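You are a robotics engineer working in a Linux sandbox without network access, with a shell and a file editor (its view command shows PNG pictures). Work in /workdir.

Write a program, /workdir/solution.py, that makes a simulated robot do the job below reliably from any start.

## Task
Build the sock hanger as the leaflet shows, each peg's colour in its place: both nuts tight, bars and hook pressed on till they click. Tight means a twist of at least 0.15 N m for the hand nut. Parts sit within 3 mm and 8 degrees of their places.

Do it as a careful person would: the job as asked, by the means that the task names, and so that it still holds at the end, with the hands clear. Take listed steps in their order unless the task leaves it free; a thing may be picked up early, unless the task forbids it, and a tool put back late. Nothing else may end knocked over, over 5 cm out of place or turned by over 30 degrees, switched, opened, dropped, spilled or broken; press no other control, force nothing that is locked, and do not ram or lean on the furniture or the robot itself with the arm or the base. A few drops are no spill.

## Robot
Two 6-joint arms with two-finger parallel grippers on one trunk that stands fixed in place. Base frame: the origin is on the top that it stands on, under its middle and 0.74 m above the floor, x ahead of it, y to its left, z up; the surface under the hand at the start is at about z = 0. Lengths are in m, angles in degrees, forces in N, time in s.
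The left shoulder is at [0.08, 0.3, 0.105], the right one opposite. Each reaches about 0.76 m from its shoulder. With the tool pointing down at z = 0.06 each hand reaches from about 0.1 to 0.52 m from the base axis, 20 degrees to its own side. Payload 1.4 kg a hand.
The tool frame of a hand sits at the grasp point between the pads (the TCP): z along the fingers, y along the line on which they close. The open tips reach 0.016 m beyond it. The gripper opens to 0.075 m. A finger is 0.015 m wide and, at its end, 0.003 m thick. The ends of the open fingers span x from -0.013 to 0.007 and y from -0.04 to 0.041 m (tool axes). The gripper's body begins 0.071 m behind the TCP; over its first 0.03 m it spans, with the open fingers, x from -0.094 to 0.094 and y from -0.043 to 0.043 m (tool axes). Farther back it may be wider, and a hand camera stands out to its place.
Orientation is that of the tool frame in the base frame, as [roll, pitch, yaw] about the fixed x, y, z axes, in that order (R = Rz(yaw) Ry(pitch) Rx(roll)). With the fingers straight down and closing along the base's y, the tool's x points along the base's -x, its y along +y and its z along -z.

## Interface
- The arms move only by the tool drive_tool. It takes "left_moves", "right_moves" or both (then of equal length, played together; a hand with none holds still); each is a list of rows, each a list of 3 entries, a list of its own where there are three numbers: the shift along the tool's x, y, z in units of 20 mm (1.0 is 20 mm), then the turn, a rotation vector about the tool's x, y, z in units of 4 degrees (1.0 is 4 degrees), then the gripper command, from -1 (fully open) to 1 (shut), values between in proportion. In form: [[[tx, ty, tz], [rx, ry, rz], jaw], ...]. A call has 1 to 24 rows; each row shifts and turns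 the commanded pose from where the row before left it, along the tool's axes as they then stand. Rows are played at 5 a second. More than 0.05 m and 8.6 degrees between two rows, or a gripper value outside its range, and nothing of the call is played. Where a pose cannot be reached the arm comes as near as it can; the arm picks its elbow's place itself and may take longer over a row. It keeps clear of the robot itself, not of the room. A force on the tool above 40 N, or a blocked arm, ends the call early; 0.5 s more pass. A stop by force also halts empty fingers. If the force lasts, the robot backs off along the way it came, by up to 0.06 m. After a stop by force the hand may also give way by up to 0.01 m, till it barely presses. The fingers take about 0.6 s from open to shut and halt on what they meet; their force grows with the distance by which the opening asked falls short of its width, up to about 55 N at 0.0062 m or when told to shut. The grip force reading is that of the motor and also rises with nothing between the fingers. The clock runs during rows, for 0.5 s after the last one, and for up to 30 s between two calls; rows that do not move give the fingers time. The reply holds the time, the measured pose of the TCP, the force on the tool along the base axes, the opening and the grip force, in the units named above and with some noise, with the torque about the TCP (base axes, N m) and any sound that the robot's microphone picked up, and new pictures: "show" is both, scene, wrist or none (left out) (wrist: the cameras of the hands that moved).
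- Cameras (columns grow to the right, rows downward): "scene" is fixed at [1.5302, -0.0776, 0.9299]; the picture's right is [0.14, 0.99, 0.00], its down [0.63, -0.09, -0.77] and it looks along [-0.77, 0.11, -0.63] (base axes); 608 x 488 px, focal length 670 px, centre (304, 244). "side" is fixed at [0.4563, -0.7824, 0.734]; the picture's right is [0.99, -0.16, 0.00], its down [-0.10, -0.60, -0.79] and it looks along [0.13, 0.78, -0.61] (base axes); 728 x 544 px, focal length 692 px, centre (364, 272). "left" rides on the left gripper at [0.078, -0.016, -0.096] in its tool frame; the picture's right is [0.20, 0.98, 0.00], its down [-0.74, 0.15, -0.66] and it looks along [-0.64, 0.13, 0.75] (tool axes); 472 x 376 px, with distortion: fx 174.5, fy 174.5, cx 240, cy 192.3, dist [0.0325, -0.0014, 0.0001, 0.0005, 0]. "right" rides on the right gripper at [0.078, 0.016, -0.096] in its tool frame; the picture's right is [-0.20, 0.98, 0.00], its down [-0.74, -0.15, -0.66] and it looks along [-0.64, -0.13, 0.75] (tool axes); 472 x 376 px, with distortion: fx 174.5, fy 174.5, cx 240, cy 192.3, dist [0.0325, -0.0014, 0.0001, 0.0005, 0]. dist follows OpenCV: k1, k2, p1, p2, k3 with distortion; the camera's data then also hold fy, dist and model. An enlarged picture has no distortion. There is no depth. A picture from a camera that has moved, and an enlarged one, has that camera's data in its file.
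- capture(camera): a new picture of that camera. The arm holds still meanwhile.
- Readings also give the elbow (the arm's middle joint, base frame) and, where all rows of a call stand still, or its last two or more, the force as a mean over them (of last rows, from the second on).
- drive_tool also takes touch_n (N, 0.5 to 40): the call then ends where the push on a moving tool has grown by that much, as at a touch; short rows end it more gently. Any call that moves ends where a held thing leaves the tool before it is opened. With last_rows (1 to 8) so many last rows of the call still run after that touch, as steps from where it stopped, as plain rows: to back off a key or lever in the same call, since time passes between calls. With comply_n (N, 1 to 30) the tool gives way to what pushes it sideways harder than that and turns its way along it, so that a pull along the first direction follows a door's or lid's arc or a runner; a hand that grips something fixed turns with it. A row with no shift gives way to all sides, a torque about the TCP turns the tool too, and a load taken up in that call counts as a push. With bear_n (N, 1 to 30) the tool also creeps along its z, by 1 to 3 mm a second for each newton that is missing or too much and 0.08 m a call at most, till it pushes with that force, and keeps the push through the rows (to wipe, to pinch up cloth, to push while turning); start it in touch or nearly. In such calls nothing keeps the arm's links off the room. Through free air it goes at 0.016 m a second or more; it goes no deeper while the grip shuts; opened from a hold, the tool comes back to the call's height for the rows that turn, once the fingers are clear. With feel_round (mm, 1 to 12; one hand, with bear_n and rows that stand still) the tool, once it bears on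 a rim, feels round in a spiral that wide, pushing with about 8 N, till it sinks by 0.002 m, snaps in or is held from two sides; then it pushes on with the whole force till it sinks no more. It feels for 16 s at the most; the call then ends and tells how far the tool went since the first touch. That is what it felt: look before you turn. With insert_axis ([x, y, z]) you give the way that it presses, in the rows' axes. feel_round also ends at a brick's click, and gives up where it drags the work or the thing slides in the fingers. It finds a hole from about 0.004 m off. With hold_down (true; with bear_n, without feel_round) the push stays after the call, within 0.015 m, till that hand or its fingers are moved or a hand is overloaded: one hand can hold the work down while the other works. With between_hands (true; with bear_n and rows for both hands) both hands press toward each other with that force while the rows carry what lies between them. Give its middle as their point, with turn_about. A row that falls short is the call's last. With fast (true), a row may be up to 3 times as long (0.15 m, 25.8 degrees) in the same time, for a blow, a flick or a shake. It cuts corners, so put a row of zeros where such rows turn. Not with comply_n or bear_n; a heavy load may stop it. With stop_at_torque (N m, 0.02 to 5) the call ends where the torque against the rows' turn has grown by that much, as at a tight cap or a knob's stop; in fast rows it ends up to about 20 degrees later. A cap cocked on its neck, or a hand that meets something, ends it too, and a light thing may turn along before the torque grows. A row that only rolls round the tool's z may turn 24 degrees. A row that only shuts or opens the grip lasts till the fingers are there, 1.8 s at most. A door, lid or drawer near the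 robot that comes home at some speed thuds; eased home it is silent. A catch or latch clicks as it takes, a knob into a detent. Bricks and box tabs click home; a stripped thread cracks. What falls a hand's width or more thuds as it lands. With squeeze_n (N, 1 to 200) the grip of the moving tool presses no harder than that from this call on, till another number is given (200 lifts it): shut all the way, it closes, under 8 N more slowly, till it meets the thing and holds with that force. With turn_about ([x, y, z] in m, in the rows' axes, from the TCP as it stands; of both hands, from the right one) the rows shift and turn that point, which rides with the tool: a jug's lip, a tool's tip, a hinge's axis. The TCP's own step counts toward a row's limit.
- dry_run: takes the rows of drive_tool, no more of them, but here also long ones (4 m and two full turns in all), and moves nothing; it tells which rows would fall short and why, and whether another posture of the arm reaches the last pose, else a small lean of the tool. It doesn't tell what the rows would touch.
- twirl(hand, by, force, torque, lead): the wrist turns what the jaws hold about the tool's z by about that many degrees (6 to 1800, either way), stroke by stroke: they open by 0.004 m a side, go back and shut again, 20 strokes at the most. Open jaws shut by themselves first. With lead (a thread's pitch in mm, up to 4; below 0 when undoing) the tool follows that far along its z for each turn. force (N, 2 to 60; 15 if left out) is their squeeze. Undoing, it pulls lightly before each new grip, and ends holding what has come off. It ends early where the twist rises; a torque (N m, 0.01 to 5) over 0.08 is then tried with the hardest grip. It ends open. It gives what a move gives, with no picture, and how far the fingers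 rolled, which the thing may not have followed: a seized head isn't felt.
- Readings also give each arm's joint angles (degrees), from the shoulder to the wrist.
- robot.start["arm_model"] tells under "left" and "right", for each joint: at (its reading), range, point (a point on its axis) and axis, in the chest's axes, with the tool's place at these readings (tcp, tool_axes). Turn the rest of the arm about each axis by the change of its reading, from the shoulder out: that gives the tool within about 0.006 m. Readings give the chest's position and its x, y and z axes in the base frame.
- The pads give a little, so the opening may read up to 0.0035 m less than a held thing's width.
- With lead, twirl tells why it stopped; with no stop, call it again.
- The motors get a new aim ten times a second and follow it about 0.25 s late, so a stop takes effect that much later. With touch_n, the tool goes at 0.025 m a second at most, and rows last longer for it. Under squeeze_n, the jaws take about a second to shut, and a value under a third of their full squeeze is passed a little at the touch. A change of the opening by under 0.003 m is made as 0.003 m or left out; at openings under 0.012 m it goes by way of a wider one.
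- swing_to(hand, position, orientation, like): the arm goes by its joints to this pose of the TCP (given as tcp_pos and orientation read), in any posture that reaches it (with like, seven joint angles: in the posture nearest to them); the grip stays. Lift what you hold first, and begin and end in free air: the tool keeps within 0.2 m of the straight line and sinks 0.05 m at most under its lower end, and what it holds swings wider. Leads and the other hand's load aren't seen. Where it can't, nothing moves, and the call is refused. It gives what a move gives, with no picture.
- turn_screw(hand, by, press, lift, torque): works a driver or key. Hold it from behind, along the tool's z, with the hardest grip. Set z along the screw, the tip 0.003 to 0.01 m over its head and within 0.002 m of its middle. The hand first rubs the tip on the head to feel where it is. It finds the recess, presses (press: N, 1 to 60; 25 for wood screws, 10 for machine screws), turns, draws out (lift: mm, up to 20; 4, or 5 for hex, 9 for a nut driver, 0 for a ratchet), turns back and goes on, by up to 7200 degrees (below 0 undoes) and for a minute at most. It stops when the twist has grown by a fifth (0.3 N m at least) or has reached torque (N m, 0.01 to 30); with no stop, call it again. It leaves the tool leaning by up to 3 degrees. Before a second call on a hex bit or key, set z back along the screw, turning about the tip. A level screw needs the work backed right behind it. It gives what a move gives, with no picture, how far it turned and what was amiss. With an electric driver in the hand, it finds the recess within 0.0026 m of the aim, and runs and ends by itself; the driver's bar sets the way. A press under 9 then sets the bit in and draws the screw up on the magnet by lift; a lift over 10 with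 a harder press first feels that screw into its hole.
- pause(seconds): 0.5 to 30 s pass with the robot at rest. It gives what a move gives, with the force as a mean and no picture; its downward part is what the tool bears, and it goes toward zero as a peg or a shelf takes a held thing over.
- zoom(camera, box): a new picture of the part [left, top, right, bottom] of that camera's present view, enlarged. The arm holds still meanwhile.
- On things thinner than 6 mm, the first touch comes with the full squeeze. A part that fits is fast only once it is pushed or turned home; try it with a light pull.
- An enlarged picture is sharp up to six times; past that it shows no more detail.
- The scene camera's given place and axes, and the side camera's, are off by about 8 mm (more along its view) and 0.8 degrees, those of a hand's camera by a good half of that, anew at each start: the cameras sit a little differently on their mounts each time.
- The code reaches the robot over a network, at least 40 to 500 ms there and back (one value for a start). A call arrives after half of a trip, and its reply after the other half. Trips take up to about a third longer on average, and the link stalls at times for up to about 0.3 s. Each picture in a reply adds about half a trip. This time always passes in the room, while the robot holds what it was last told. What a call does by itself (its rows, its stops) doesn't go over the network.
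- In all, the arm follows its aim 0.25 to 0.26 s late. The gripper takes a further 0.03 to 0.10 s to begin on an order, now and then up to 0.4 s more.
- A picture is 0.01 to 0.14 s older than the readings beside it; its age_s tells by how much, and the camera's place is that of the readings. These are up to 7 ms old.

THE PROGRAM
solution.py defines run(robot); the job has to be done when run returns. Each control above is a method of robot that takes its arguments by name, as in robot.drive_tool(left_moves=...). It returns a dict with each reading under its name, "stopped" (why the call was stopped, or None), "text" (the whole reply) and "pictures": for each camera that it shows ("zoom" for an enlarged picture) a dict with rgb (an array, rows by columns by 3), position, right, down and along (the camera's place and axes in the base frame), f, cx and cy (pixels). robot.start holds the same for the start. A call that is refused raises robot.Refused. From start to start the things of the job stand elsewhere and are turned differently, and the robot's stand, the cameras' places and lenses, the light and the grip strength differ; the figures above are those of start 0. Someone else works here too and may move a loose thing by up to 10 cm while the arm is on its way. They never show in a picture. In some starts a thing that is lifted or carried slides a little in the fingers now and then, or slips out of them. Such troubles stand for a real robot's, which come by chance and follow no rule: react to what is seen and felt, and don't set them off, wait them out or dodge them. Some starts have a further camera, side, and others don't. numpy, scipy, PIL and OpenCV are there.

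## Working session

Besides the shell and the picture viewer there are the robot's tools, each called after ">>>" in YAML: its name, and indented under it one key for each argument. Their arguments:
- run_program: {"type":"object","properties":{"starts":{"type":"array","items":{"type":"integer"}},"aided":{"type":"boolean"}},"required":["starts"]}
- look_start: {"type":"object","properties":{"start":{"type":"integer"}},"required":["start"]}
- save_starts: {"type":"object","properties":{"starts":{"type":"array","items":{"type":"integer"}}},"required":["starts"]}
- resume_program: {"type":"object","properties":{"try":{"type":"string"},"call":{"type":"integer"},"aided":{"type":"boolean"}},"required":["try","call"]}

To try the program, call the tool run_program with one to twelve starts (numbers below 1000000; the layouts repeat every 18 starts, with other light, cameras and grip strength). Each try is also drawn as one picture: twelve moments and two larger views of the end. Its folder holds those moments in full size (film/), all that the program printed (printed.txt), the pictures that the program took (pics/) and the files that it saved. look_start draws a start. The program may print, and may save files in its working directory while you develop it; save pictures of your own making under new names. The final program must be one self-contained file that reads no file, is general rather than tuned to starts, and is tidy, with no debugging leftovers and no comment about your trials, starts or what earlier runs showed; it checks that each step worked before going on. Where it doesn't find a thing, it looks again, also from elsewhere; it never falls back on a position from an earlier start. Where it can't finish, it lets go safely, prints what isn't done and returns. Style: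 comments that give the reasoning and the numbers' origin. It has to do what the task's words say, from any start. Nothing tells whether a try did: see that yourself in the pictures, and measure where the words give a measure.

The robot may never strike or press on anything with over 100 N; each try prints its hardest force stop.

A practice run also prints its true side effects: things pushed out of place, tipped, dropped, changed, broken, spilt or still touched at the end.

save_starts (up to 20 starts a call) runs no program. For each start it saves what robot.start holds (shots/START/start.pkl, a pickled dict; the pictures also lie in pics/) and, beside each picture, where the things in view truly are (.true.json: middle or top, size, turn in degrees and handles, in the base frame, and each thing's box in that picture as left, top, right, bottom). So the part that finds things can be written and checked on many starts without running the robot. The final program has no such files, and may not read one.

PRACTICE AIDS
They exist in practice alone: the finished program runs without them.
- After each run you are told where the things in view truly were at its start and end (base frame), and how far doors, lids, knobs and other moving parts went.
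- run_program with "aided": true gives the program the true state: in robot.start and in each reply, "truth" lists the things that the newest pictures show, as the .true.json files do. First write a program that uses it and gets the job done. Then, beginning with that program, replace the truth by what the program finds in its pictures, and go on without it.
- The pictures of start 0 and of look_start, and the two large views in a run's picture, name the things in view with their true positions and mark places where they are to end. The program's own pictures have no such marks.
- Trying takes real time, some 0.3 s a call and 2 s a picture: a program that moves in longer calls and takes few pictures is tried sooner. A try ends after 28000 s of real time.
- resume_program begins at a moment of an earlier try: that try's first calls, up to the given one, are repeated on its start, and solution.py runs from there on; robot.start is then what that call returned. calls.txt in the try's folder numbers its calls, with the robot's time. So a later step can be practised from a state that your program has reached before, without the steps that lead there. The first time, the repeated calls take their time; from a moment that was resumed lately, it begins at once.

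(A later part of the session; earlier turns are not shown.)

```bash
cd /workdir; for s in 14 2 15; do echo == $s; grep -v "Traceback\|File \|\^\^\|^ " runs/043_start$s/trace.txt | cut -c1-210 | tail -42; done
```

```text
== 14
[54 82s] fit 256 0.77/163 leaflet:48.4,6.7(0.77/163) cpu0.1
[54 82s] fit 257 0.77/163 leaflet:33.2,16.0(0.77/163) cpu0.0
[54 82s] fit 258 0.77/163 leaflet:52.4,2.2(0.77/163) cpu0.0
[54 82s] fit 259 0.78/163 leaflet:21.8,10.6(0.78/163) cpu0.1
[54 82s] fit 260 0.28/115 BAD[0.32, 0.16] leaflet:31.6,11.5(0.28/115) cpu0.1
[54 82s] fit 261 0.77/163 leaflet:45.4,5.5(0.77/163) cpu0.0
[54 82s] fit 262 0.22/149 BAD[0.2, 0.25] leaflet:48.3,5.8(0.22/149) cpu0.0
[54 82s] fit 263 0.32/169 BAD[0.27, 0.41] leaflet:68.7,10.6(0.32/169) cpu0.0
[54 82s] fit 264 0.14/135 BAD[0.17, 0.07] leaflet:67.0,10.3(0.14/135) cpu0.0
[54 82s] fit 265 0.77/163 leaflet:29.7,3.5(0.77/163) cpu0.1
[54 82s] fit 266 0.77/163 leaflet:36.5,0.7(0.77/163) cpu0.1
[54 82s] fit 267 0.33/135 BAD[0.24, 0.52] leaflet:5.4,6.4(0.33/135) cpu0.0
[54 82s] fit 268 0.77/163 leaflet:61.9,9.2(0.77/163) cpu0.1
[54 82s] fit 269 0.30/153 BAD[0.3, 0.31] leaflet:24.1,10.2(0.30/153) cpu0.0
[54 82s] fit 270 0.78/163 leaflet:11.0,0.2(0.78/163) cpu0.0
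[54 82s] fit 271 0.25/77 BAD[0.24, 0.29] leaflet:45.1,2.4(0.25/77) cpu0.0
[54 82s] fit 272 0.77/163 leaflet:73.9,5.9(0.77/163) cpu0.0
[54 82s] fit 273 0.76/163 leaflet:64.5,0.4(0.76/163) cpu0.0
[54 82s] fit 274 0.78/163 leaflet:39.2,1.0(0.78/163) cpu0.0
[54 82s] fit 275 0.33/147 BAD[0.3, 0.36] leaflet:25.5,6.4(0.33/147) cpu0.0
[54 82s] fit 276 0.77/163 leaflet:30.9,3.0(0.77/163) cpu0.0
[54 82s] fit 277 0.77/163 leaflet:13.3,3.7(0.77/163) cpu0.0
[54 82s] fit 278 0.77/163 leaflet:23.0,1.4(0.77/163) cpu0.0
[54 82s] fit 279 0.27/164 BAD[0.37, 0.19] leaflet:32.0,2.0(0.27/164) cpu0.0
[54 82s] fit 280 0.28/178 BAD[0.36, 0.17] leaflet:66.8,2.8(0.28/178) cpu0.0
[54 82s] fit 281 0.33/141 BAD[0.51, 0.14] leaflet:9.4,4.8(0.33/141) cpu0.0
[54 82s] fit 282 0.77/163 leaflet:47.7,2.4(0.77/163) cpu0.0
[54 82s] fit 283 0.29/190 BAD[0.34, 0.25] leaflet:57.9,7.3(0.29/190) cpu0.1
[54 82s] fit 284 0.24/189 BAD[0.31, 0.17] leaflet:35.7,2.0(0.24/189) cpu0.1
[54 82s] fit 285 0.27/129 BAD[0.28, 0.26] leaflet:48.8,0.1(0.27/129) cpu0.0
[54 82s] fit 286 0.28/185 BAD[0.32, 0.25] leaflet:44.4,9.2(0.28/185) cpu0.1
[54 82s] fit 287 0.28/190 BAD[0.34, 0.24] leaflet:34.4,0.4(0.28/190) cpu0.1
[54 82s] fit 288 0.20/201 BAD[0.22, 0.18] leaflet:25.5,9.9(0.20/201) cpu0.0
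[54 82s] fit 289 0.24/128 BAD[0.23, 0.26] leaflet:23.1,6.6(0.24/128) cpu0.0
[54 82s] fit 290 0.31/199 BAD[0.34, 0.29] leaflet:50.2,1.3(0.31/199) cpu0.1
[54 82s] fit 291 0.23/183 BAD[0.29, 0.18] leaflet:62.2,1.7(0.23/183) cpu0.1
[54 82s] fit 292 0.77/163 leaflet:18.5,0.6(0.77/163) cpu0.0
[54 82s] leaflet 0.7791411042944786
[54 82s] GAVE UP parked the leaflet could not be moved
[54 82s] 
<run_path>.Trouble: the leaflet could not be moved

== 2
[67 110s] fit 257 0.85/219 leaflet:29.0,3.4(0.85/219) cpu0.0
[67 110s] fit 258 0.15/222 BAD[0.2, 0.1] leaflet:30.4,0.5(0.15/222) cpu0.0
[67 110s] fit 259 0.22/172 BAD[0.21, 0.22] leaflet:43.7,10.6(0.22/172) cpu0.0
[67 110s] fit 260 0.85/219 leaflet:36.0,7.2(0.85/219) cpu0.0
[67 110s] fit 261 0.20/183 BAD[0.24, 0.17] leaflet:6.7,10.8(0.20/183) cpu0.0
[67 110s] fit 262 0.85/219 leaflet:68.0,8.9(0.85/219) cpu0.0
[67 110s] fit 263 0.18/191 BAD[0.27, 0.13] leaflet:25.6,1.3(0.18/191) cpu0.0
[67 110s] fit 264 0.16/174 BAD[0.21, 0.12] leaflet:32.2,7.4(0.16/174) cpu0.0
[67 110s] fit 265 0.16/173 BAD[0.16, 0.16] leaflet:45.4,17.6(0.16/173) cpu0.0
[67 110s] fit 266 0.85/219 leaflet:49.1,6.9(0.85/219) cpu0.0
[67 110s] fit 267 0.85/219 leaflet:54.8,4.1(0.85/219) cpu0.0
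[67 110s] fit 268 0.86/218 leaflet:49.2,1.5(0.86/218) cpu0.0
[67 110s] fit 269 0.20/185 BAD[0.24, 0.17] leaflet:57.9,3.9(0.20/185) cpu0.0
[67 110s] fit 270 0.22/176 BAD[0.25, 0.2] leaflet:28.7,5.0(0.22/176) cpu0.0
[67 110s] fit 271 0.85/219 leaflet:18.1,3.7(0.85/219) cpu0.0
[67 110s] fit 272 0.25/154 BAD[0.3, 0.23] leaflet:20.3,9.3(0.25/154) cpu0.0
[67 110s] fit 273 0.85/219 leaflet:81.5,2.4(0.85/219) cpu0.0
[67 110s] fit 274 0.85/219 leaflet:58.8,0.1(0.85/219) cpu0.0
[67 110s] fit 275 0.85/219 leaflet:56.2,4.2(0.85/219) cpu0.0
[67 110s] fit 276 0.86/219 leaflet:74.6,1.9(0.86/219) cpu0.0
[67 110s] fit 277 0.22/174 BAD[0.25, 0.2] leaflet:52.4,9.7(0.22/174) cpu0.0
[67 110s] fit 278 0.85/219 leaflet:75.0,4.9(0.85/219) cpu0.0
[67 110s] fit 279 0.86/218 leaflet:52.9,5.6(0.86/218) cpu0.0
[67 110s] fit 280 0.85/219 leaflet:45.9,1.2(0.85/219) cpu0.0
[67 110s] fit 281 0.85/219 leaflet:42.5,7.4(0.85/219) cpu0.0
[67 110s] fit 282 0.85/219 leaflet:31.9,2.3(0.85/219) cpu0.0
[67 110s] fit 283 0.86/218 leaflet:55.6,12.6(0.86/218) cpu0.0
[67 110s] fit 284 0.85/219 leaflet:9.4,1.9(0.85/219) cpu0.0
[67 110s] fit 285 0.85/219 leaflet:97.3,2.6(0.85/219) cpu0.0
[67 110s] fit 286 0.86/219 leaflet:89.5,7.3(0.86/219) cpu0.0
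[67 110s] fit 287 0.85/219 leaflet:35.6,9.4(0.85/219) cpu0.0
[67 110s] fit 288 0.85/219 leaflet:76.7,0.2(0.85/219) cpu0.0
[67 110s] fit 289 0.85/219 leaflet:59.3,5.0(0.85/219) cpu0.0
[67 110s] fit 290 0.44/241 BAD[0.47, 0.41] leaflet:6.8,8.5(0.44/241) cpu0.0
[67 110s] fit 291 0.85/219 leaflet:26.9,3.8(0.85/219) cpu0.0
[67 110s] fit 292 0.85/219 leaflet:40.8,0.0(0.85/219) cpu0.0
[67 110s] fit 293 0.46/242 BAD[0.47, 0.46] leaflet:26.6,2.8(0.46/242) cpu0.1
[67 110s] leaflet 0.8623853211009175
[67 110s] GAVE UP parked the leaflet could not be moved
[67 110s] 
<run_path>.Trouble: the leaflet could not be moved

== 15
[111 195s] fit 404 0.61/196 leaflet:46.6,21.3(0.61/196) cpu0.0
[111 195s] fit 405 0.63/196 leaflet:36.0,2.5(0.63/196) cpu0.0
[111 195s] fit 406 0.63/196 leaflet:18.1,0.4(0.63/196) cpu0.0
[111 195s] fit 407 0.62/196 leaflet:71.1,3.2(0.62/196) cpu0.0
[111 195s] fit 408 0.62/196 leaflet:36.1,5.9(0.62/196) cpu0.0
[111 195s] fit 409 0.63/196 leaflet:74.9,2.9(0.63/196) cpu0.0
[111 195s] fit 410 0.62/196 leaflet:72.7,4.8(0.62/196) cpu0.0
[111 195s] fit 411 0.38/168 BAD[0.38, 0.39] leaflet:48.5,2.9(0.38/168) cpu0.0
[111 195s] fit 412 0.63/196 leaflet:62.6,16.3(0.63/196) cpu0.0
[111 195s] fit 413 0.35/164 BAD[0.31, 0.39] leaflet:69.2,0.8(0.35/164) cpu0.0
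[111 195s] fit 414 0.48/178 leaflet:24.6,2.5(0.48/178) cpu0.0
[111 195s] fit 415 0.47/163 BAD[0.43, 0.51] leaflet:72.1,15.8(0.47/163) cpu0.0
[111 195s] fit 416 0.62/196 leaflet:7.9,12.5(0.62/196) cpu0.0
[111 195s] fit 417 0.62/196 leaflet:66.0,14.9(0.62/196) cpu0.0
[111 195s] fit 418 0.27/175 BAD[0.28, 0.26] leaflet:26.8,1.3(0.27/175) cpu0.0
[111 195s] fit 419 0.24/161 BAD[0.24, 0.25] leaflet:19.5,3.4(0.24/161) cpu0.0
[111 195s] fit 420 0.48/199 leaflet:9.6,12.6(0.48/199) cpu0.0
[111 195s] fit 421 0.63/196 leaflet:66.5,1.1(0.63/196) cpu0.0
[111 195s] fit 422 0.63/196 leaflet:80.5,4.7(0.63/196) cpu0.0
[111 195s] fit 423 0.31/154 BAD[0.31, 0.32] leaflet:78.5,3.0(0.31/154) cpu0.0
[111 195s] fit 424 0.30/143 BAD[0.28, 0.33] leaflet:61.9,9.6(0.30/143) cpu0.0
[111 195s] fit 425 0.32/160 BAD[0.32, 0.31] leaflet:71.1,5.8(0.32/160) cpu0.0
[111 195s] fit 426 0.63/196 leaflet:98.9,3.4(0.63/196) cpu0.0
[111 195s] fit 427 0.31/194 BAD[0.35, 0.26] leaflet:33.2,1.1(0.31/194) cpu0.0
[111 195s] fit 428 0.38/151 BAD[0.39, 0.36] leaflet:62.7,6.8(0.38/151) cpu0.0
[111 195s] fit 429 0.62/196 leaflet:73.7,3.9(0.62/196) cpu0.0
[111 195s] fit 430 0.51/148 leaflet:63.0,14.8(0.51/148) cpu0.0
[111 195s] fit 431 0.62/196 leaflet:80.2,0.1(0.62/196) cpu0.0
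[111 195s] fit 432 0.63/196 leaflet:86.5,4.5(0.63/196) cpu0.0
[111 195s] fit 433 0.28/156 BAD[0.28, 0.28] leaflet:83.1,2.6(0.28/156) cpu0.0
[111 195s] fit 434 0.35/151 BAD[0.33, 0.38] leaflet:49.7,6.6(0.35/151) cpu0.0
[111 195s] fit 435 0.33/180 BAD[0.36, 0.28] leaflet:93.1,6.0(0.33/180) cpu0.0
[111 195s] fit 436 0.63/196 leaflet:86.8,8.9(0.63/196) cpu0.0
[111 195s] fit 437 0.29/155 BAD[0.3, 0.28] leaflet:60.2,0.1(0.29/155) cpu0.0
[111 195s] fit 438 0.26/170 BAD[0.24, 0.29] leaflet:57.2,5.2(0.26/170) cpu0.0
[111 195s] fit 439 0.63/196 leaflet:60.5,0.8(0.63/196) cpu0.0
[111 195s] fit 440 0.51/147 leaflet:38.6,3.7(0.51/147) cpu0.0
[111 195s] leaflet 0.6326530612244898
[111 195s] GAVE UP parked the leaflet could not be moved
[111 195s] 
<run_path>.Trouble: the leaflet could not be moved
```

```bash
cd /workdir; for s in 14 2 15; do echo == $s; awk '/checkpoint read/{f=1} f' runs/043_start$s/trace.txt | grep -v "Traceback\|File \|\^\^\|^ " | awk '{k=$1; if($3=="fit"){n[k]++; if(n[k]<=2)print} else print}' | cut -c1-200 | head -44; done
```

```text
== 14
[30 34s] checkpoint ready
[30 34s] cpu 29
[31 34s] colours ('blue', 'yellow', 'red') [0.9  1.63 0.72] [7.53 6.39 0.72]
[31 34s] checkpoint read
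[31 34s] cpu 0
[31 34s] plan leaflet 2.2 16 [('left', [-87.0, -178.0, 0.0], (74, 16), 52), ('left', [-719.0, 213.0, -0.0], (74, 66), 91)]
[35 62s] fit 128 0.72/1079 BAD[0.73, 0.76, 0.38] left:7.4,0.7 cam:0.4,0.0 cam:0.4,0.0 leaflet:2.8,0.4(0.21/319) cpu0.3
[39 65s] fit 129 0.73/1083 BAD[0.75, 0.76, 0.38] x5 left:10.1,1.1 cam:0.5,0.1 cam:0.5,0.0 leaflet:5.8,1.0(0.25/323) cpu1.5
[41 65s] fit 130 0.93/1301 tray:0.4,0.0(0.97/520) cpu0.4
[41 65s] tray [ 0.38  0.05 -0.    0.    0.   -0.01]
[41 65s] fit 131 0.73/1076 x5 left:7.2,0.6 cam:0.5,0.0 cam:0.3,0.0 leaflet:3.3,0.3(0.23/316) cpu1.4
[41 65s] leaflet [ -92.28 -182.79    0.01   -0.      0.      5.83]
[41 65s] TROUBLE the leaflet is not where it was
[45 71s] fit 132 0.66/169 BAD[0.92, 0.25] leaflet:31.0,5.9(0.66/169) cpu0.1
[45 71s] fit 133 0.67/169 BAD[0.93, 0.26] leaflet:30.5,6.0(0.67/169) cpu0.1
[45 71s] leaflet 0.6745562130177515
[45 71s] plan leaflet 6.8 40 [('left', [-100.0, -206.0, -0.0], (74, 22), 26), ('left', [-720.0, 213.0, -0.0], (74, 66), 93)]
[50 79s] fit 212 0.75/1062 left:3.6,1.0 cam:1.0,0.0 cam:0.6,0.0 leaflet:12.9,1.4(0.47/299) cpu0.3
[50 79s] leaflet [ -98.06 -223.38    0.     -0.     -0.     13.45]
[50 79s] TROUBLE the leaflet is not where it was
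[54 82s] fit 213 0.77/163 leaflet:13.4,2.5(0.77/163) cpu0.1
[54 82s] fit 214 0.77/163 leaflet:13.8,2.9(0.77/163) cpu0.0
[54 82s] leaflet 0.7791411042944786
[54 82s] GAVE UP parked the leaflet could not be moved
[54 82s] 
<run_path>.Trouble: the leaflet could not be moved

== 2
[30 33s] checkpoint ready
[30 33s] cpu 27
[31 33s] colours ('blue', 'yellow', 'red') [1.5  1.7  1.79] [7.66 6.33 1.79]
[31 33s] checkpoint read
[31 33s] cpu 0
[31 33s] plan leaflet 2.5 20 [('left', [-79.0, -176.0, 0.0], (74, 18), 48), ('left', [-726.0, 207.0, -0.0], (74, 66), 91)]
[35 58s] fit 128 0.94/1430 left:1.8,0.2 cam:3.8,0.1 cam:0.3,0.0 leaflet:4.1,0.5(0.90/383) cpu0.3
[35 58s] leaflet [ -77.5  -168.71    0.01   -0.      0.      9.14]
[39 61s] fit 129 0.94/1425 left:1.6,0.4 cam:2.0,0.1 cam:0.4,0.0 leaflet:13.7,1.2(0.91/383) cpu0.3
[39 61s] leaflet [ -68.3  -178.81    0.01   -0.     -0.     10.37]
[46 71s] fit 130 0.94/364 leaflet:40.5,1.1(0.94/364) cpu0.1
[46 71s] leaflet [ -63.66 -175.64    0.62   -0.01   -0.03   10.39]
[46 71s] route cpu 2.7
[51 87s] fit 131 0.03/403 BAD[0.04, 0.03] leaflet:10.9,9.5(0.03/403) cpu0.1
[51 87s] leaflet [-828.77  219.07  -19.52   -7.97   14.56   60.18]
[53 87s] fit 132 0.06/385 BAD[0.11, 0.02] leaflet:39.2,17.3(0.06/385) cpu0.2
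[53 87s] leaflet [-815.89  247.56  -21.1    -5.49   17.34   44.5 ]
[53 87s] TROUBLE out of the left arm's reach
[58 95s] fit 133 0.04/169 BAD[0.04, 0.03] leaflet:15.7,3.0(0.04/169) cpu0.0
[58 95s] fit 134 0.05/169 BAD[0.05, 0.04] leaflet:17.5,4.6(0.05/169) cpu0.0
[58 95s] leaflet 0.8533333333333334
[58 95s] plan leaflet 3.3 24 [('left', [-62.0, -187.0, -0.0], (74, 20), 36), ('left', [-726.0, 207.0, -0.0], (74, 66), 91)]
[63 107s] fit 213 0.80/1436 left:8.4,1.2 cam:0.8,0.0 cam:0.2,0.0 leaflet:25.1,3.5(0.40/402) cpu0.3
[63 107s] leaflet [ -77.42 -197.62    0.     -0.      0.     13.76]
[63 107s] TROUBLE the leaflet is not where it was
[67 110s] fit 214 0.85/219 leaflet:33.8,5.8(0.85/219) cpu0.1
[67 110s] fit 215 0.85/219 leaflet:34.8,6.3(0.85/219) cpu0.0
[67 110s] leaflet 0.8623853211009175
[67 110s] GAVE UP parked the leaflet could not be moved
[67 110s] 
<run_path>.Trouble: the leaflet could not be moved

== 15
[33 68s] checkpoint ready
[33 68s] cpu 40
[34 68s] colours ('blue', 'yellow', 'red') [0.88 2.8  1.16] [6.61 6.67 1.16]
[34 68s] checkpoint read
[34 68s] cpu 0
[34 68s] plan leaflet 2.0 14 [('left', [-87.0, -171.0, -0.0], (69, 14), 52), ('left', [-733.0, 202.0, -0.0], (69, 69), 89)]
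[34 68s] route cpu 4.4
[38 81s] fit 185 0.93/1551 left:1.6,0.2 cam:1.9,0.1 cam:2.5,0.1 leaflet:7.3,1.4(0.89/410) cpu0.3
[38 81s] leaflet [ -89.41 -178.44    0.01    0.      0.      2.04]
[42 84s] fit 186 0.94/1537 left:1.0,0.3 cam:0.6,0.0 cam:1.5,0.0 leaflet:12.5,1.6(0.95/408) cpu0.3
[42 84s] leaflet [ -84.71 -190.04    0.      0.      0.      3.67]
[49 93s] fit 187 0.98/380 leaflet:38.0,1.3(0.98/380) cpu0.1
[49 93s] leaflet [ -83.25 -189.25    0.21    0.15   -0.11    3.67]
[49 93s] route cpu 3.3
[54 110s] fit 188 0.05/310 BAD[0.03, 0.06] leaflet:7.9,3.6(0.05/310) cpu0.1
[54 110s] leaflet [-803.19  204.11   -7.27   -4.4     7.65   58.01]
[56 110s] fit 189 0.07/369 BAD[0.04, 0.09] leaflet:47.2,21.9(0.07/369) cpu0.1
[56 110s] leaflet [-817.22  248.15  -10.79   -7.72   29.23   55.7 ]
[56 110s] TROUBLE out of the left arm's reach
[61 117s] fit 190 0.05/142 BAD[0.01, 0.08] leaflet:15.4,0.2(0.05/142) cpu0.0
[61 117s] fit 191 0.05/142 BAD[0.01, 0.08] leaflet:5.1,0.9(0.05/142) cpu0.0
[61 117s] leaflet 0.8883495145631068
[61 117s] plan leaflet 2.2 20 [('left', [-84.0, -190.0, -0.0], (71, 15), 48), ('left', [-733.0, 202.0, -0.0], (71, 67), 90)]
[66 128s] fit 270 0.95/1495 left:1.5,0.1 cam:0.3,0.0 cam:1.0,0.0 leaflet:7.7,0.8(0.95/401) cpu0.3
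[66 128s] leaflet [ -78.6  -195.69    0.      0.     -0.      4.45]
[70 131s] fit 271 0.86/1481 left:0.4,0.2 cam:0.1,0.0 cam:0.7,0.0 leaflet:13.6,0.8(0.61/398) cpu0.3
[70 131s] leaflet [ -84.59 -207.87   -0.      0.     -0.      5.22]
[77 141s] fit 272 0.97/383 leaflet:39.7,1.0(0.97/383) cpu0.1
[77 141s] leaflet [ -66.51 -206.08   -0.06    0.12   -0.08    5.29]
[77 141s] route cpu 2.9
[82 158s] fit 273 0.06/309 BAD[0.04, 0.07] leaflet:22.8,8.3(0.06/309) cpu0.1
[82 158s] leaflet [-817.57  218.62   -6.58   -5.98   11.79   53.24]
[84 158s] fit 274 0.08/354 BAD[0.05, 0.1] leaflet:57.7,15.3(0.08/354) cpu0.1
[84 158s] leaflet [-808.62  263.69  -22.53   -4.27   20.3    49.48]
[84 158s] TROUBLE out of the left arm's reach
[85 163s] STOPPED drive_tool stopped in row 10 (left hand): the force on the tool changed by as much as was asked; the commanded pose now lies on the row's line, as far along as the tool got
[90 166s] fit 275 0.03/159 BAD[0.01, 0.05] leaflet:11.7,2.2(0.03/159) cpu0.0
[90 166s] fit 276 0.04/159 BAD[0.03, 0.05] leaflet:11.5,2.9(0.04/159) cpu0.0
[90 166s] leaflet 0.8942307692307693
[90 166s] plan leaflet 3.0 28 [('left', [-67.0, -206.0, -0.0], (74, 15), 39), ('left', [-733.0, 202.0, -0.0], (74, 66), 93)]
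[95 178s] fit 355 0.81/1479 BAD[0.85, 0.81, 0.37] left:12.2,1.6 cam:0.3,0.0 cam:0.5,0.0 leaflet:23.3,3.6(0.46/419) cpu0.2
[99 181s] fit 356 0.81/1480 BAD[0.86, 0.81, 0.24] x5 left:11.2,1.6 cam:0.5,0.0 cam:0.6,0.0 leaflet:23.6,3.7(0.44/420) cpu1.1
[101 181s] fit 357 0.95/2001 tray:0.3,0.0(0.97/826) cpu0.3
[101 181s] tray [-0.27 -0.06 -0.   -0.   -0.01 -0.01]
```

```bash
cd /workdir; cat src/80_handling.py | sed -n 1,330p
```

```text
# ---------------------------------------------------------------- taking and placing

def opening_for(width):
    return max(width + 14 * MM, 0.02)


class Hold:
    """A way to hold a part, in the part's frame: the tool's pose once the jaws are shut (T), while they are
    open (reach) and, unless it comes from above, before it goes in (hover); and the part's width there."""

    def __init__(self, T, width, cost=0.0, reach=None, hover=None):
        self.T, self.width, self.cost, self.hover = T, width, cost, hover
        self.reach, self.opening = T if reach is None else reach, opening_for(width)


def fingertip(point, heading, tilt):
    """The tool's pose that has the fingers' lowest corner at this point (mm)."""
    return pose(pointing(heading * DEG, tilt * DEG), point * MM) @ shift(-6 * MM, 0, -TIP * MM)


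def grasp(point, heading, tilt):
    """Steep fingers cover more of a part when their corner lies back a little, flat ones when it lies ahead."""
    return fingertip(point + rot_z(heading * DEG)[:, 0] * 0.2 * (tilt - 45), heading, tilt)


def places(x, y, z, turns=(0, 180)):
    return [pose(rot_z(turn * DEG), np.array([x, y, z]) * MM) for turn in turns]


def holds(point, width, headings, cost=0.0, askew=(0,), tilts=range(11, 72, 3)):
    """Holds at a point of a part. Coming a little askew adds to the reach; the jaws then turn the part."""
    return [Hold(grasp(point, h, t), width * MM, cost + 0.03 * abs(t - 35) + 0.15 * abs(a), grasp(point, h + a, t))
            for h in headings for a in askew for t in tilts]


def leaflet_holds():
    """Holds on the board's top edge, with the fingers slanting along it."""
    out = []
    for tilt in range(56, 76, 3):
        for x in range(-40, 41, 10):
            T = pose(pointing(0, tilt * DEG), np.array([x, -BOARD / 2, LEAFLET_SLOPE - 12]) * MM)
            hover = shift(0, -0.003, 0.03) @ T @ pose(rot_y(-5 * DEG) @ rot_z(-12 * DEG))
            out.append(Hold(LEAFLET_BOARD @ T, BOARD * MM, 0.02 * abs(x) + 0.02 * tilt, hover=LEAFLET_BOARD @ hover))
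            out[-1].opening = 0.045
    return out


def bar_holds():
    """Beside the hub, so that the fingers stay clear of the spine, or by an eye where the arm is too short
    for that. With flat fingers on an eye, the hand's camera looks along the bar and can't see the hub."""
    out = []
    for side, (y, width, askew) in itertools.product((-1, 1), ((26, 12.9, 6), (37, 12.9, 6), (48, 12.9, 6), (85, 19.7, 18))):
        for tilts, cost in ((range(11, 51, 3), y / 60), (range(53, 72, 3), y / 60 + 1.5 * (y > BAR_EYE))):
            out += holds(np.array([0, side * y, 2]), width, [-side * 90], cost, range(-askew, askew + 1, 3), tilts)
    return out


def peg_holds():
    """The flatter the fingers, the more a pull on them bends the wrist. That can wedge a peg in its slot
    if it tips the peg across its width, where it has least play."""
    point, askew = np.array([0, 0, 2]), (0, -5, 5)
    narrow = holds(point, 13.7, (-90, 90), askew=askew)
    for hold in narrow:
        hold.cost += 0.6 * max(0.0, 121 - lean_of(hold.T) / DEG)
    return narrow + holds(point, 23.6, (0, 180), askew=askew, tilts=range(11, 81, 3))


def round_holds(floor, width, headings=range(0, 360, 10)):
    return holds(np.array([0, 0, floor]), width, headings)


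HOLDS = {'bar': bar_holds(), 'post': round_holds(22, 15), 'nut': round_holds(8, 22), 'leaflet': leaflet_holds(),
         'hook': round_holds(4, 22, [h + turn for h in (0, 180) for turn in range(-30, 31, 10)]),
         **dict.fromkeys(COLOURS, peg_holds())}
PRESS_HOLDS = {'bar': [Hold(grasp(np.array([0, 0, 5]), heading, tilt), 17 * MM, 0.12 * abs(tilt))
                       for heading in (-90, 90) for tilt in range(-12, 66, 3)], 'hook': HOLDS['hook']}

# Where a fallen part can be pinched: a point (mm), the line along which the jaws close, and the width there.
ALL_ROUND = turns(2, np.arange(0, 180, 10) * DEG)[:, :, 0]
PINCHES = {'nut': [((0, 0, 15), line, 22) for line in ALL_ROUND] + [((0, 0, 11), UP, NUT_HEIGHT)],
           'post': [((0, 0, 30), line, 15) for line in ALL_ROUND],
           'hook': [((0, 0, 12), line, 22) for line in ALL_ROUND],
           'bar': [((0, y, 7), line, width) for y in (-85, -48, -26, 26, 48, 85)
                   for line, width in (((1, 0, 0), 19.7 if abs(y) > BAR_EYE else 12.9), (UP, BEAM))],
           **dict.fromkeys(COLOURS, [((0, 0, z), line, width) for z, thick, wide in ((10, 13.7, 23.6), (-13, 10.3, 17.3), (-42, 10.3, 13))
                                     for line, width in (((1, 0, 0), thick), ((0, 1, 0), wide))])}


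def fallen_holds(part, askew=(0,), tilts=range(-42, 67, 3)):
    """Holds from above on a part that lies anyhow, with the fingertips 2 mm off the ground."""
    up, out = part.world()[2, :3], []
    for (point, line, width), side in itertools.product(PINCHES[part.name], (-1, 1)):
        point, line = np.array(point) * MM, side * np.array(line)
        top, slant = unit(up - (up @ line) * line), abs(up @ line)
        tips = cube((0, 0, TIP * MM), (6 * MM, opening_for(width * MM) / 2, 0))
        for tilt in tilts if slant < 0.4 else ():
            T = pose(np.c_[np.cross(line, top), line, top] @ pointing(0, tilt * DEG), point) @ shift(z=(6 - TIP) * MM)
            T[:3, 3] += top * max(0.0, part.shape.lowest(up) + 2 * MM - (apply(T, tips) @ up).min())
            out += [Hold(T, width * MM, 6 * slant + 0.02 * abs(tilt - 15) + 0.15 * abs(turn) + 30 * np.linalg.norm(point - part.shape.middle),
                         pose(rot_exp(top * turn * DEG), point) @ shift(*-point) @ T) for turn in askew]
    return out


NUT_OPENING = 0.034
APPROACH = 15 * MM
PROUD = {'bar': 7, 'nut': 10, 'hook': 9}  # mm; how far above its place a part may sit before it is driven home
FAIR_COST = dict.fromkeys(COLOURS, 12)  # a dearer way is compared with ways that change the grip


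class Push:
    """An arm that pushes what it grips straight down, at a point, and turns it back if it sits askew."""

    SINKING = 8 * MM  # the foam tray mostly gives way by this much at about 3 N, and then is firm

    def __init__(self, arm, point, askew):
        self.arm, self.start, self.point = arm, shift(*point), apply(inv(arm.hand.T), point)
        self.tool, self.force, self.snapped = pose(rot_z(-askew)) @ inv(self.start) @ arm.hand.T, 0.0, False
        self.most = arm.strength(arm.q, self.point)

    def sunk(self):
        return self.start[2, 3] - apply(self.arm.hand.T, self.point)[2]

    def to(self, force, rock=(0, 0, 0)):
        arm = self.arm
        sinking = np.clip(self.sunk(), 0, 2 * self.SINKING) if self.force > 3 < force else min(force / 4, 1) * self.SINKING
        self.force = min(force, self.most)
        arm.bear(self.force * UP, self.point)
        reply = arm.nudge(shift(z=-sinking) @ self.start @ pose(rot_exp(rock)) @ self.tool, free=False)
        self.snapped |= 'snap' in reply.get('heard', '')
        say('  push', arm.side, round(self.force, 1), (apply(arm.hand.T, self.point) - self.start[:3, 3]) @ KIT[:3, :3] * 1e3, rot_log((arm.hand.T @ inv(self.tool))[:3, :3]) @ KIT[:3, :3] / DEG, arm.force, (arm.aim - arm.q) / DEG if arm.aim is not None else None)
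        if reply['stopped']:
            self.most = max(15, 0.93 * self.force)

    def home(self, fast):
        """The least twist on a push fit makes it bind, so the hand rocks round as the force grows."""
        for step in range(28):
            if not self.snapped and not fast:
                self.to(min(7 + 3 * step, 11 + step), rot_z(2.4 * step)[:, 0] * 2 * DEG)
        while self.force > 4:
            self.to(max(4, self.force - 8))


class Station:
    """A pose of a part on a base frame, where it can be taken or left. It goes in straight down,
    first meets the base `entry` above that pose, and is let go `drop` above it."""

    def __init__(self, base, goal, entry=0.0, drop=0.0, cost=0.0, part=None):
        self.base, self.goal, self.entry, self.drop, self.cost, self.part = base, goal, entry, drop, cost, part
        self.rise = entry - drop + APPROACH

    def world(self):
        return self.base.world() @ shift(z=self.drop) @ self.goal


def upright(part):
    return lean_of(part.world()) < 35 * DEG


def station_of(part):
    """A peg hangs deep in its slot, and whatever is up on the spine may sit on a stud."""
    deep = PEG_LENGTH - 7 if part.name in COLOURS and upright(part) else 15 * (part.world()[2, 3] > 0.08 or part.name == 'leaflet')
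    return Station(part.parent, part.T, deep * MM, part=part)


class Handling(Finder):
    def __init__(self, robot):
        super().__init__(robot)
        self.ends, self.fast = {}, set()  # where each part belongs, and which ones have been driven home
        self.leaflet_home = None  # where the leaflet belongs, while it is away

    # --- planning

    def strain(self, arm, tools):
        """A cost for working at the first of some poses and passing the others, in batches. It grows near
        a joint's stop, and as the elbow straightens: under some 27 degrees the arm scatters and quivers."""
        joints = arm.joints(tools)
        margins = np.maximum(arm.kin.margin(joints), 1e-9)
        margin = np.minimum(margins[..., 0], margins.min(-1) + 4 * DEG)
        cost = (6 * DEG / margin) ** 2 + (38 * DEG / crook(joints).min(-1)) ** 4
        possible = margins > 1e-9
        for point in arm.extremes:
            possible &= tools[..., 2, :3] @ point + tools[..., 2, 3] > 0
        return np.where(possible.all(-1), cost, np.inf)

    def room_for(self, part, T):
        """The gap between a part, if it were at T, and the other loose things."""
        return min(thing.shape.gap(apply(inv(thing.world()) @ T, SKINS[part.name])).min()
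                   for thing in self.things if thing not in (part, self.tray))

    def full_strain(self, arm, station, hold, moved=()):
        """The same for one hold at one station, with a cost for coming near things."""
        T = station.world()
        tool = T @ (hold.reach if station.part else hold.T)
        tools = np.array([tool, arm.hover(tool) if hold.hover is None else T @ hold.hover, shift(z=station.rise) @ tool])
        cost = self.strain(arm, tools)
        if cost == math.inf or (station.part and station.part.shape.gap(apply(hold.T, arm.skin(hold.width + 4 * MM))).min() < MM):
            return math.inf
        if station.part and not np.allclose(hold.reach, hold.T) and self.room_for(station.part, tool @ inv(hold.T)) < 8 * MM:
            return math.inf  # as the jaws turn the part, it would sweep a neighbour away
        ignore = ([station.part] if station.part else list(moved)) + self.other(arm).bodies()
        gap = self.gaps(arm, arm.joints(tools), hold.opening, ignore, reach=0.012).min()
        if gap <= 0 or self.gaps(arm, arm.joints(tools[:1]), hold.width, ignore, reach=MM).min() <= 0:
            return math.inf
        return cost + (4 * MM / gap) ** 2

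    def plan(self, parts, ends, holds, relays=(), arms=None):
        """The cheapest way to bring one of the parts to one of the ends, with up to two changes of grip at
        the relays. Returns its cost and its first leg: arm, start, hold and end. Gaps take long to work out,
        so this is done only along the way that looks best so far."""
        stations = [station_of(part) for part in parts] + ends + list(relays)
        kinds = np.repeat([0, 1, 2], [len(parts), len(ends), len(relays)])
        grips = list(itertools.product(arms or self.arms, holds))
        Ts = np.array([station.world() for station in stations])[:, None]
        tools = np.where(kinds[:, None, None, None], Ts @ [hold.T for hold in holds], Ts @ [hold.reach for hold in holds])
        cost = np.hstack([self.strain(arm, tools[:, :, None]) + 0.1 for arm in arms or self.arms]).astype(np.float32)
        # A peg that is held by its legs goes into nothing.
        cost[np.ix_([s.entry > 0 and not s.part for s in stations], [hold.T[2, 3] < 0 for _, hold in grips])] = np.inf
        of_station, of_grip = (np.array(costs, np.float32) for costs in ([s.cost for s in stations], [h.cost for _, h in grips]))
        sure = set()
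        while len(sure) < 4000:
            to_go, legs = np.where(kinds == 1, of_station, np.inf), []
            for _ in range(3 if len(relays) else 1):
                leaving = cost + to_go[:, None]
                taking = cost + (leaving.min(0) + of_grip)
                legs.append((taking.min(1), taking.argmin(1), leaving.argmin(0)))
                to_go = np.where(kinds == 2, legs[-1][0] + of_station, np.inf)
            total, last, at = min((leg[0][i], count, i) for count, leg in enumerate(legs) for i in range(len(parts)))
            if total == math.inf:
                break
            way = []
            for _, grip, end in legs[last::-1]:
                way += [(at, grip[at]), (end[grip[at]], grip[at])]
                at = way[-1][0]
            if sure.issuperset(way):
                arm, hold = grips[way[0][1]]
                say('plan', parts[0].name, round(total, 1), len(sure), [(grips[g][0].side, (pose_step(self.tray.T, stations[i].world())[:3] * 1e3).round().tolist(), tilt(inv(KIT) @ stations[i].world() @ grips[g][1].T)[:2], round(crook(grips[g][0].joints(shift(z=stations[i].rise) @ stations[i].world() @ (grips[g][1].reach if stations[i].part else grips[g][1].T))) / DEG)) for i, g in way])
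                return total, arm, stations[way[0][0]], hold, stations[way[1][0]]
            for i, grip in set(way) - sure:
                cost[i, grip] = self.full_strain(grips[grip][0], stations[i], grips[grip][1], parts * (len(parts) == 1))
            sure.update(way)
        return (math.inf,)

    def spots(self, name, rot, cost=2.5, lift=0.0):
        """Places, free and open from above, for a part with these axes, turned every way: on the mat and,
        a little dearer, on the bare table where the leaflet stood."""
        rest, ways = pose(rot, (lift - SHAPES[name].lowest(rot[2])) * UP), range(0, 360, 30)
        Ts = np.array([T @ rest for x in range(-340, 341, 40) for y in range(-100, 101, 40) for T in places(x, y, MAT_TOP, ways)])
        outline = (SKINS[name] @ Ts[:, :3, :3].transpose(0, 2, 1) + Ts[:, None, :3, 3]) * (1, 1, 0)
        points = np.hstack([outline + 0.028 * UP, outline + 0.08 * UP])
        gap = np.min([thing.shape.gap(apply(inv(thing.world()) @ self.tray.T, points)).min(1)
                      for thing in self.things if thing.parent not in (arm.hand for arm in self.arms)], 0)
        out = [Station(self.tray, T, cost=cost) for T in Ts[(gap > 0.015) & np.all(np.abs(outline[..., :2]) < (0.365, 0.122), (1, 2))]]
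        if self.leaflet_home is not None:
            out += [Station(self.tray, inv(self.tray.T) @ self.leaflet_home @ T @ rest, cost=cost + 3)
                    for x in range(-150, 151, 60) for y in (-70, -130) for T in places(x, y, 0, ways)]
        return out

    def relays(self, name):
        """Free places where a part can be left upright for another grip: a rack's slot, or anywhere on the mat."""
        if name not in COLOURS:
            return self.spots(name, np.eye(3))
        taken = [thing.T[:3, 3] for thing in self.things if thing.parent is self.tray and upright(thing)]
        return [Station(self.tray, seat @ turn, PEG_LENGTH * MM, 4 * MM, 6) for seat in SEATS[name] for turn in places(0, 0, 0)
                if np.linalg.norm(taken - seat[:3, 3], axis=1).min() > 0.02]

    def righting(self, part, ends):
        """A way to stand a fallen part up, perhaps after laying it where that is easier. Failing that, it is
        let go so far turned up that it topples onto its next face; or it is first fetched into the open."""
        T, holds = inv(self.tray.T) @ part.world(), fallen_holds(part)
        if not holds:
            return (math.inf,)
        axis = unit(np.cross(T[:3, 2] + 0.01 * T[:3, 0], UP))
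        toppling, lying = (rot_exp(axis * angle) @ T[:3, :3] for angle in (min(60 * DEG, lean_of(T)), lean_of(T) - 90 * DEG))
        ends = ends + self.relays(part.name) + self.spots(part.name, toppling, 30, 6 * MM)
        way = self.plan([part], ends, holds, self.spots(part.name, lying, 6, 2 * MM))
        if way[0] > 80:
            holds = fallen_holds(part, range(-36, 37, 12), range(-42, 67, 6))
            way = min(way, self.plan([part], self.spots(part.name, T[:3, :3], 70, 2 * MM)[::-7], holds), key=lambda way: way[0])
        return way

    def way(self, parts, ends):
        name, way = parts[0].name, (math.inf,)
        standing = [part for part in parts if upright(part)]
        if standing:
            way = self.plan(standing, ends, HOLDS[name])
            if way[0] > FAIR_COST.get(name, 8):
                way = self.plan(standing, ends, HOLDS[name], self.relays(name))
        for part in parts:
            if len(way) == 1:
                way = self.righting(part, ends)
        if len(way) == 1:
            raise Trouble(f'neither arm can take the {name} to its place')
        return way[1:]

    def easiest(self, arm, stations):
        """The station at which the load, as it now is in the hand, can be left with least strain."""
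        hold = Hold(inv(arm.load.T), arm.width)
        rough = self.strain(arm, np.reshape([station.world() @ hold.T for station in stations], (-1, 1, 4, 4)))
        rough = np.argsort(rough + [station.cost for station in stations])[:100]
        merit, station = best_of([(-math.inf, None)] + [(-self.full_strain(arm, stations[i], hold) - stations[i].cost, stations[i]) for i in rough])
        if station is None:
            raise Trouble(f'there is no place to leave the {arm.load.name}')
        return station

    # --- taking

    def attach(self, arm, part, hold):
        """The pads centre the part and square it up; along their faces it stays as it lay."""
        miss = pose_step(part.world() @ hold.reach, arm.hand.T) * (1, 0, 1, 0, 1, 0)
        part.T, part.parent, arm.load, arm.held = inv(step_pose(hold.T, miss)), arm.hand, part, arm.width

    def detach(self, arm, parent):
        part, arm.load = arm.load, None
        part.T, part.parent = inv(parent.world()) @ part.world(), parent
        arm.bear()

    def carrying(self, arm, T):
        """The tool's pose that has the load at T."""
        return T @ inv(arm.load.T)

    def grip(self, arm, part, hold, hard=True):
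        self.travel(arm, arm.hover(part.world() @ hold.reach), hold.opening)
        region = cube((part.world() @ hold.T)[:3, 3], 0.06)
        loose = part if part.parent is self.tray else self.spine
        level = lean_of(part.T) < 0.5 * DEG
        loose.cov = spine_doubt() if loose is not part else spread((2, 2, 0.5), (0.3, 0.3, 1.5)) if level else spread(2, 3)
        if not self.keep(self.look(arm, region, [loose], part), part):
            raise Trouble(f'the {part.name} is not where it was')
```

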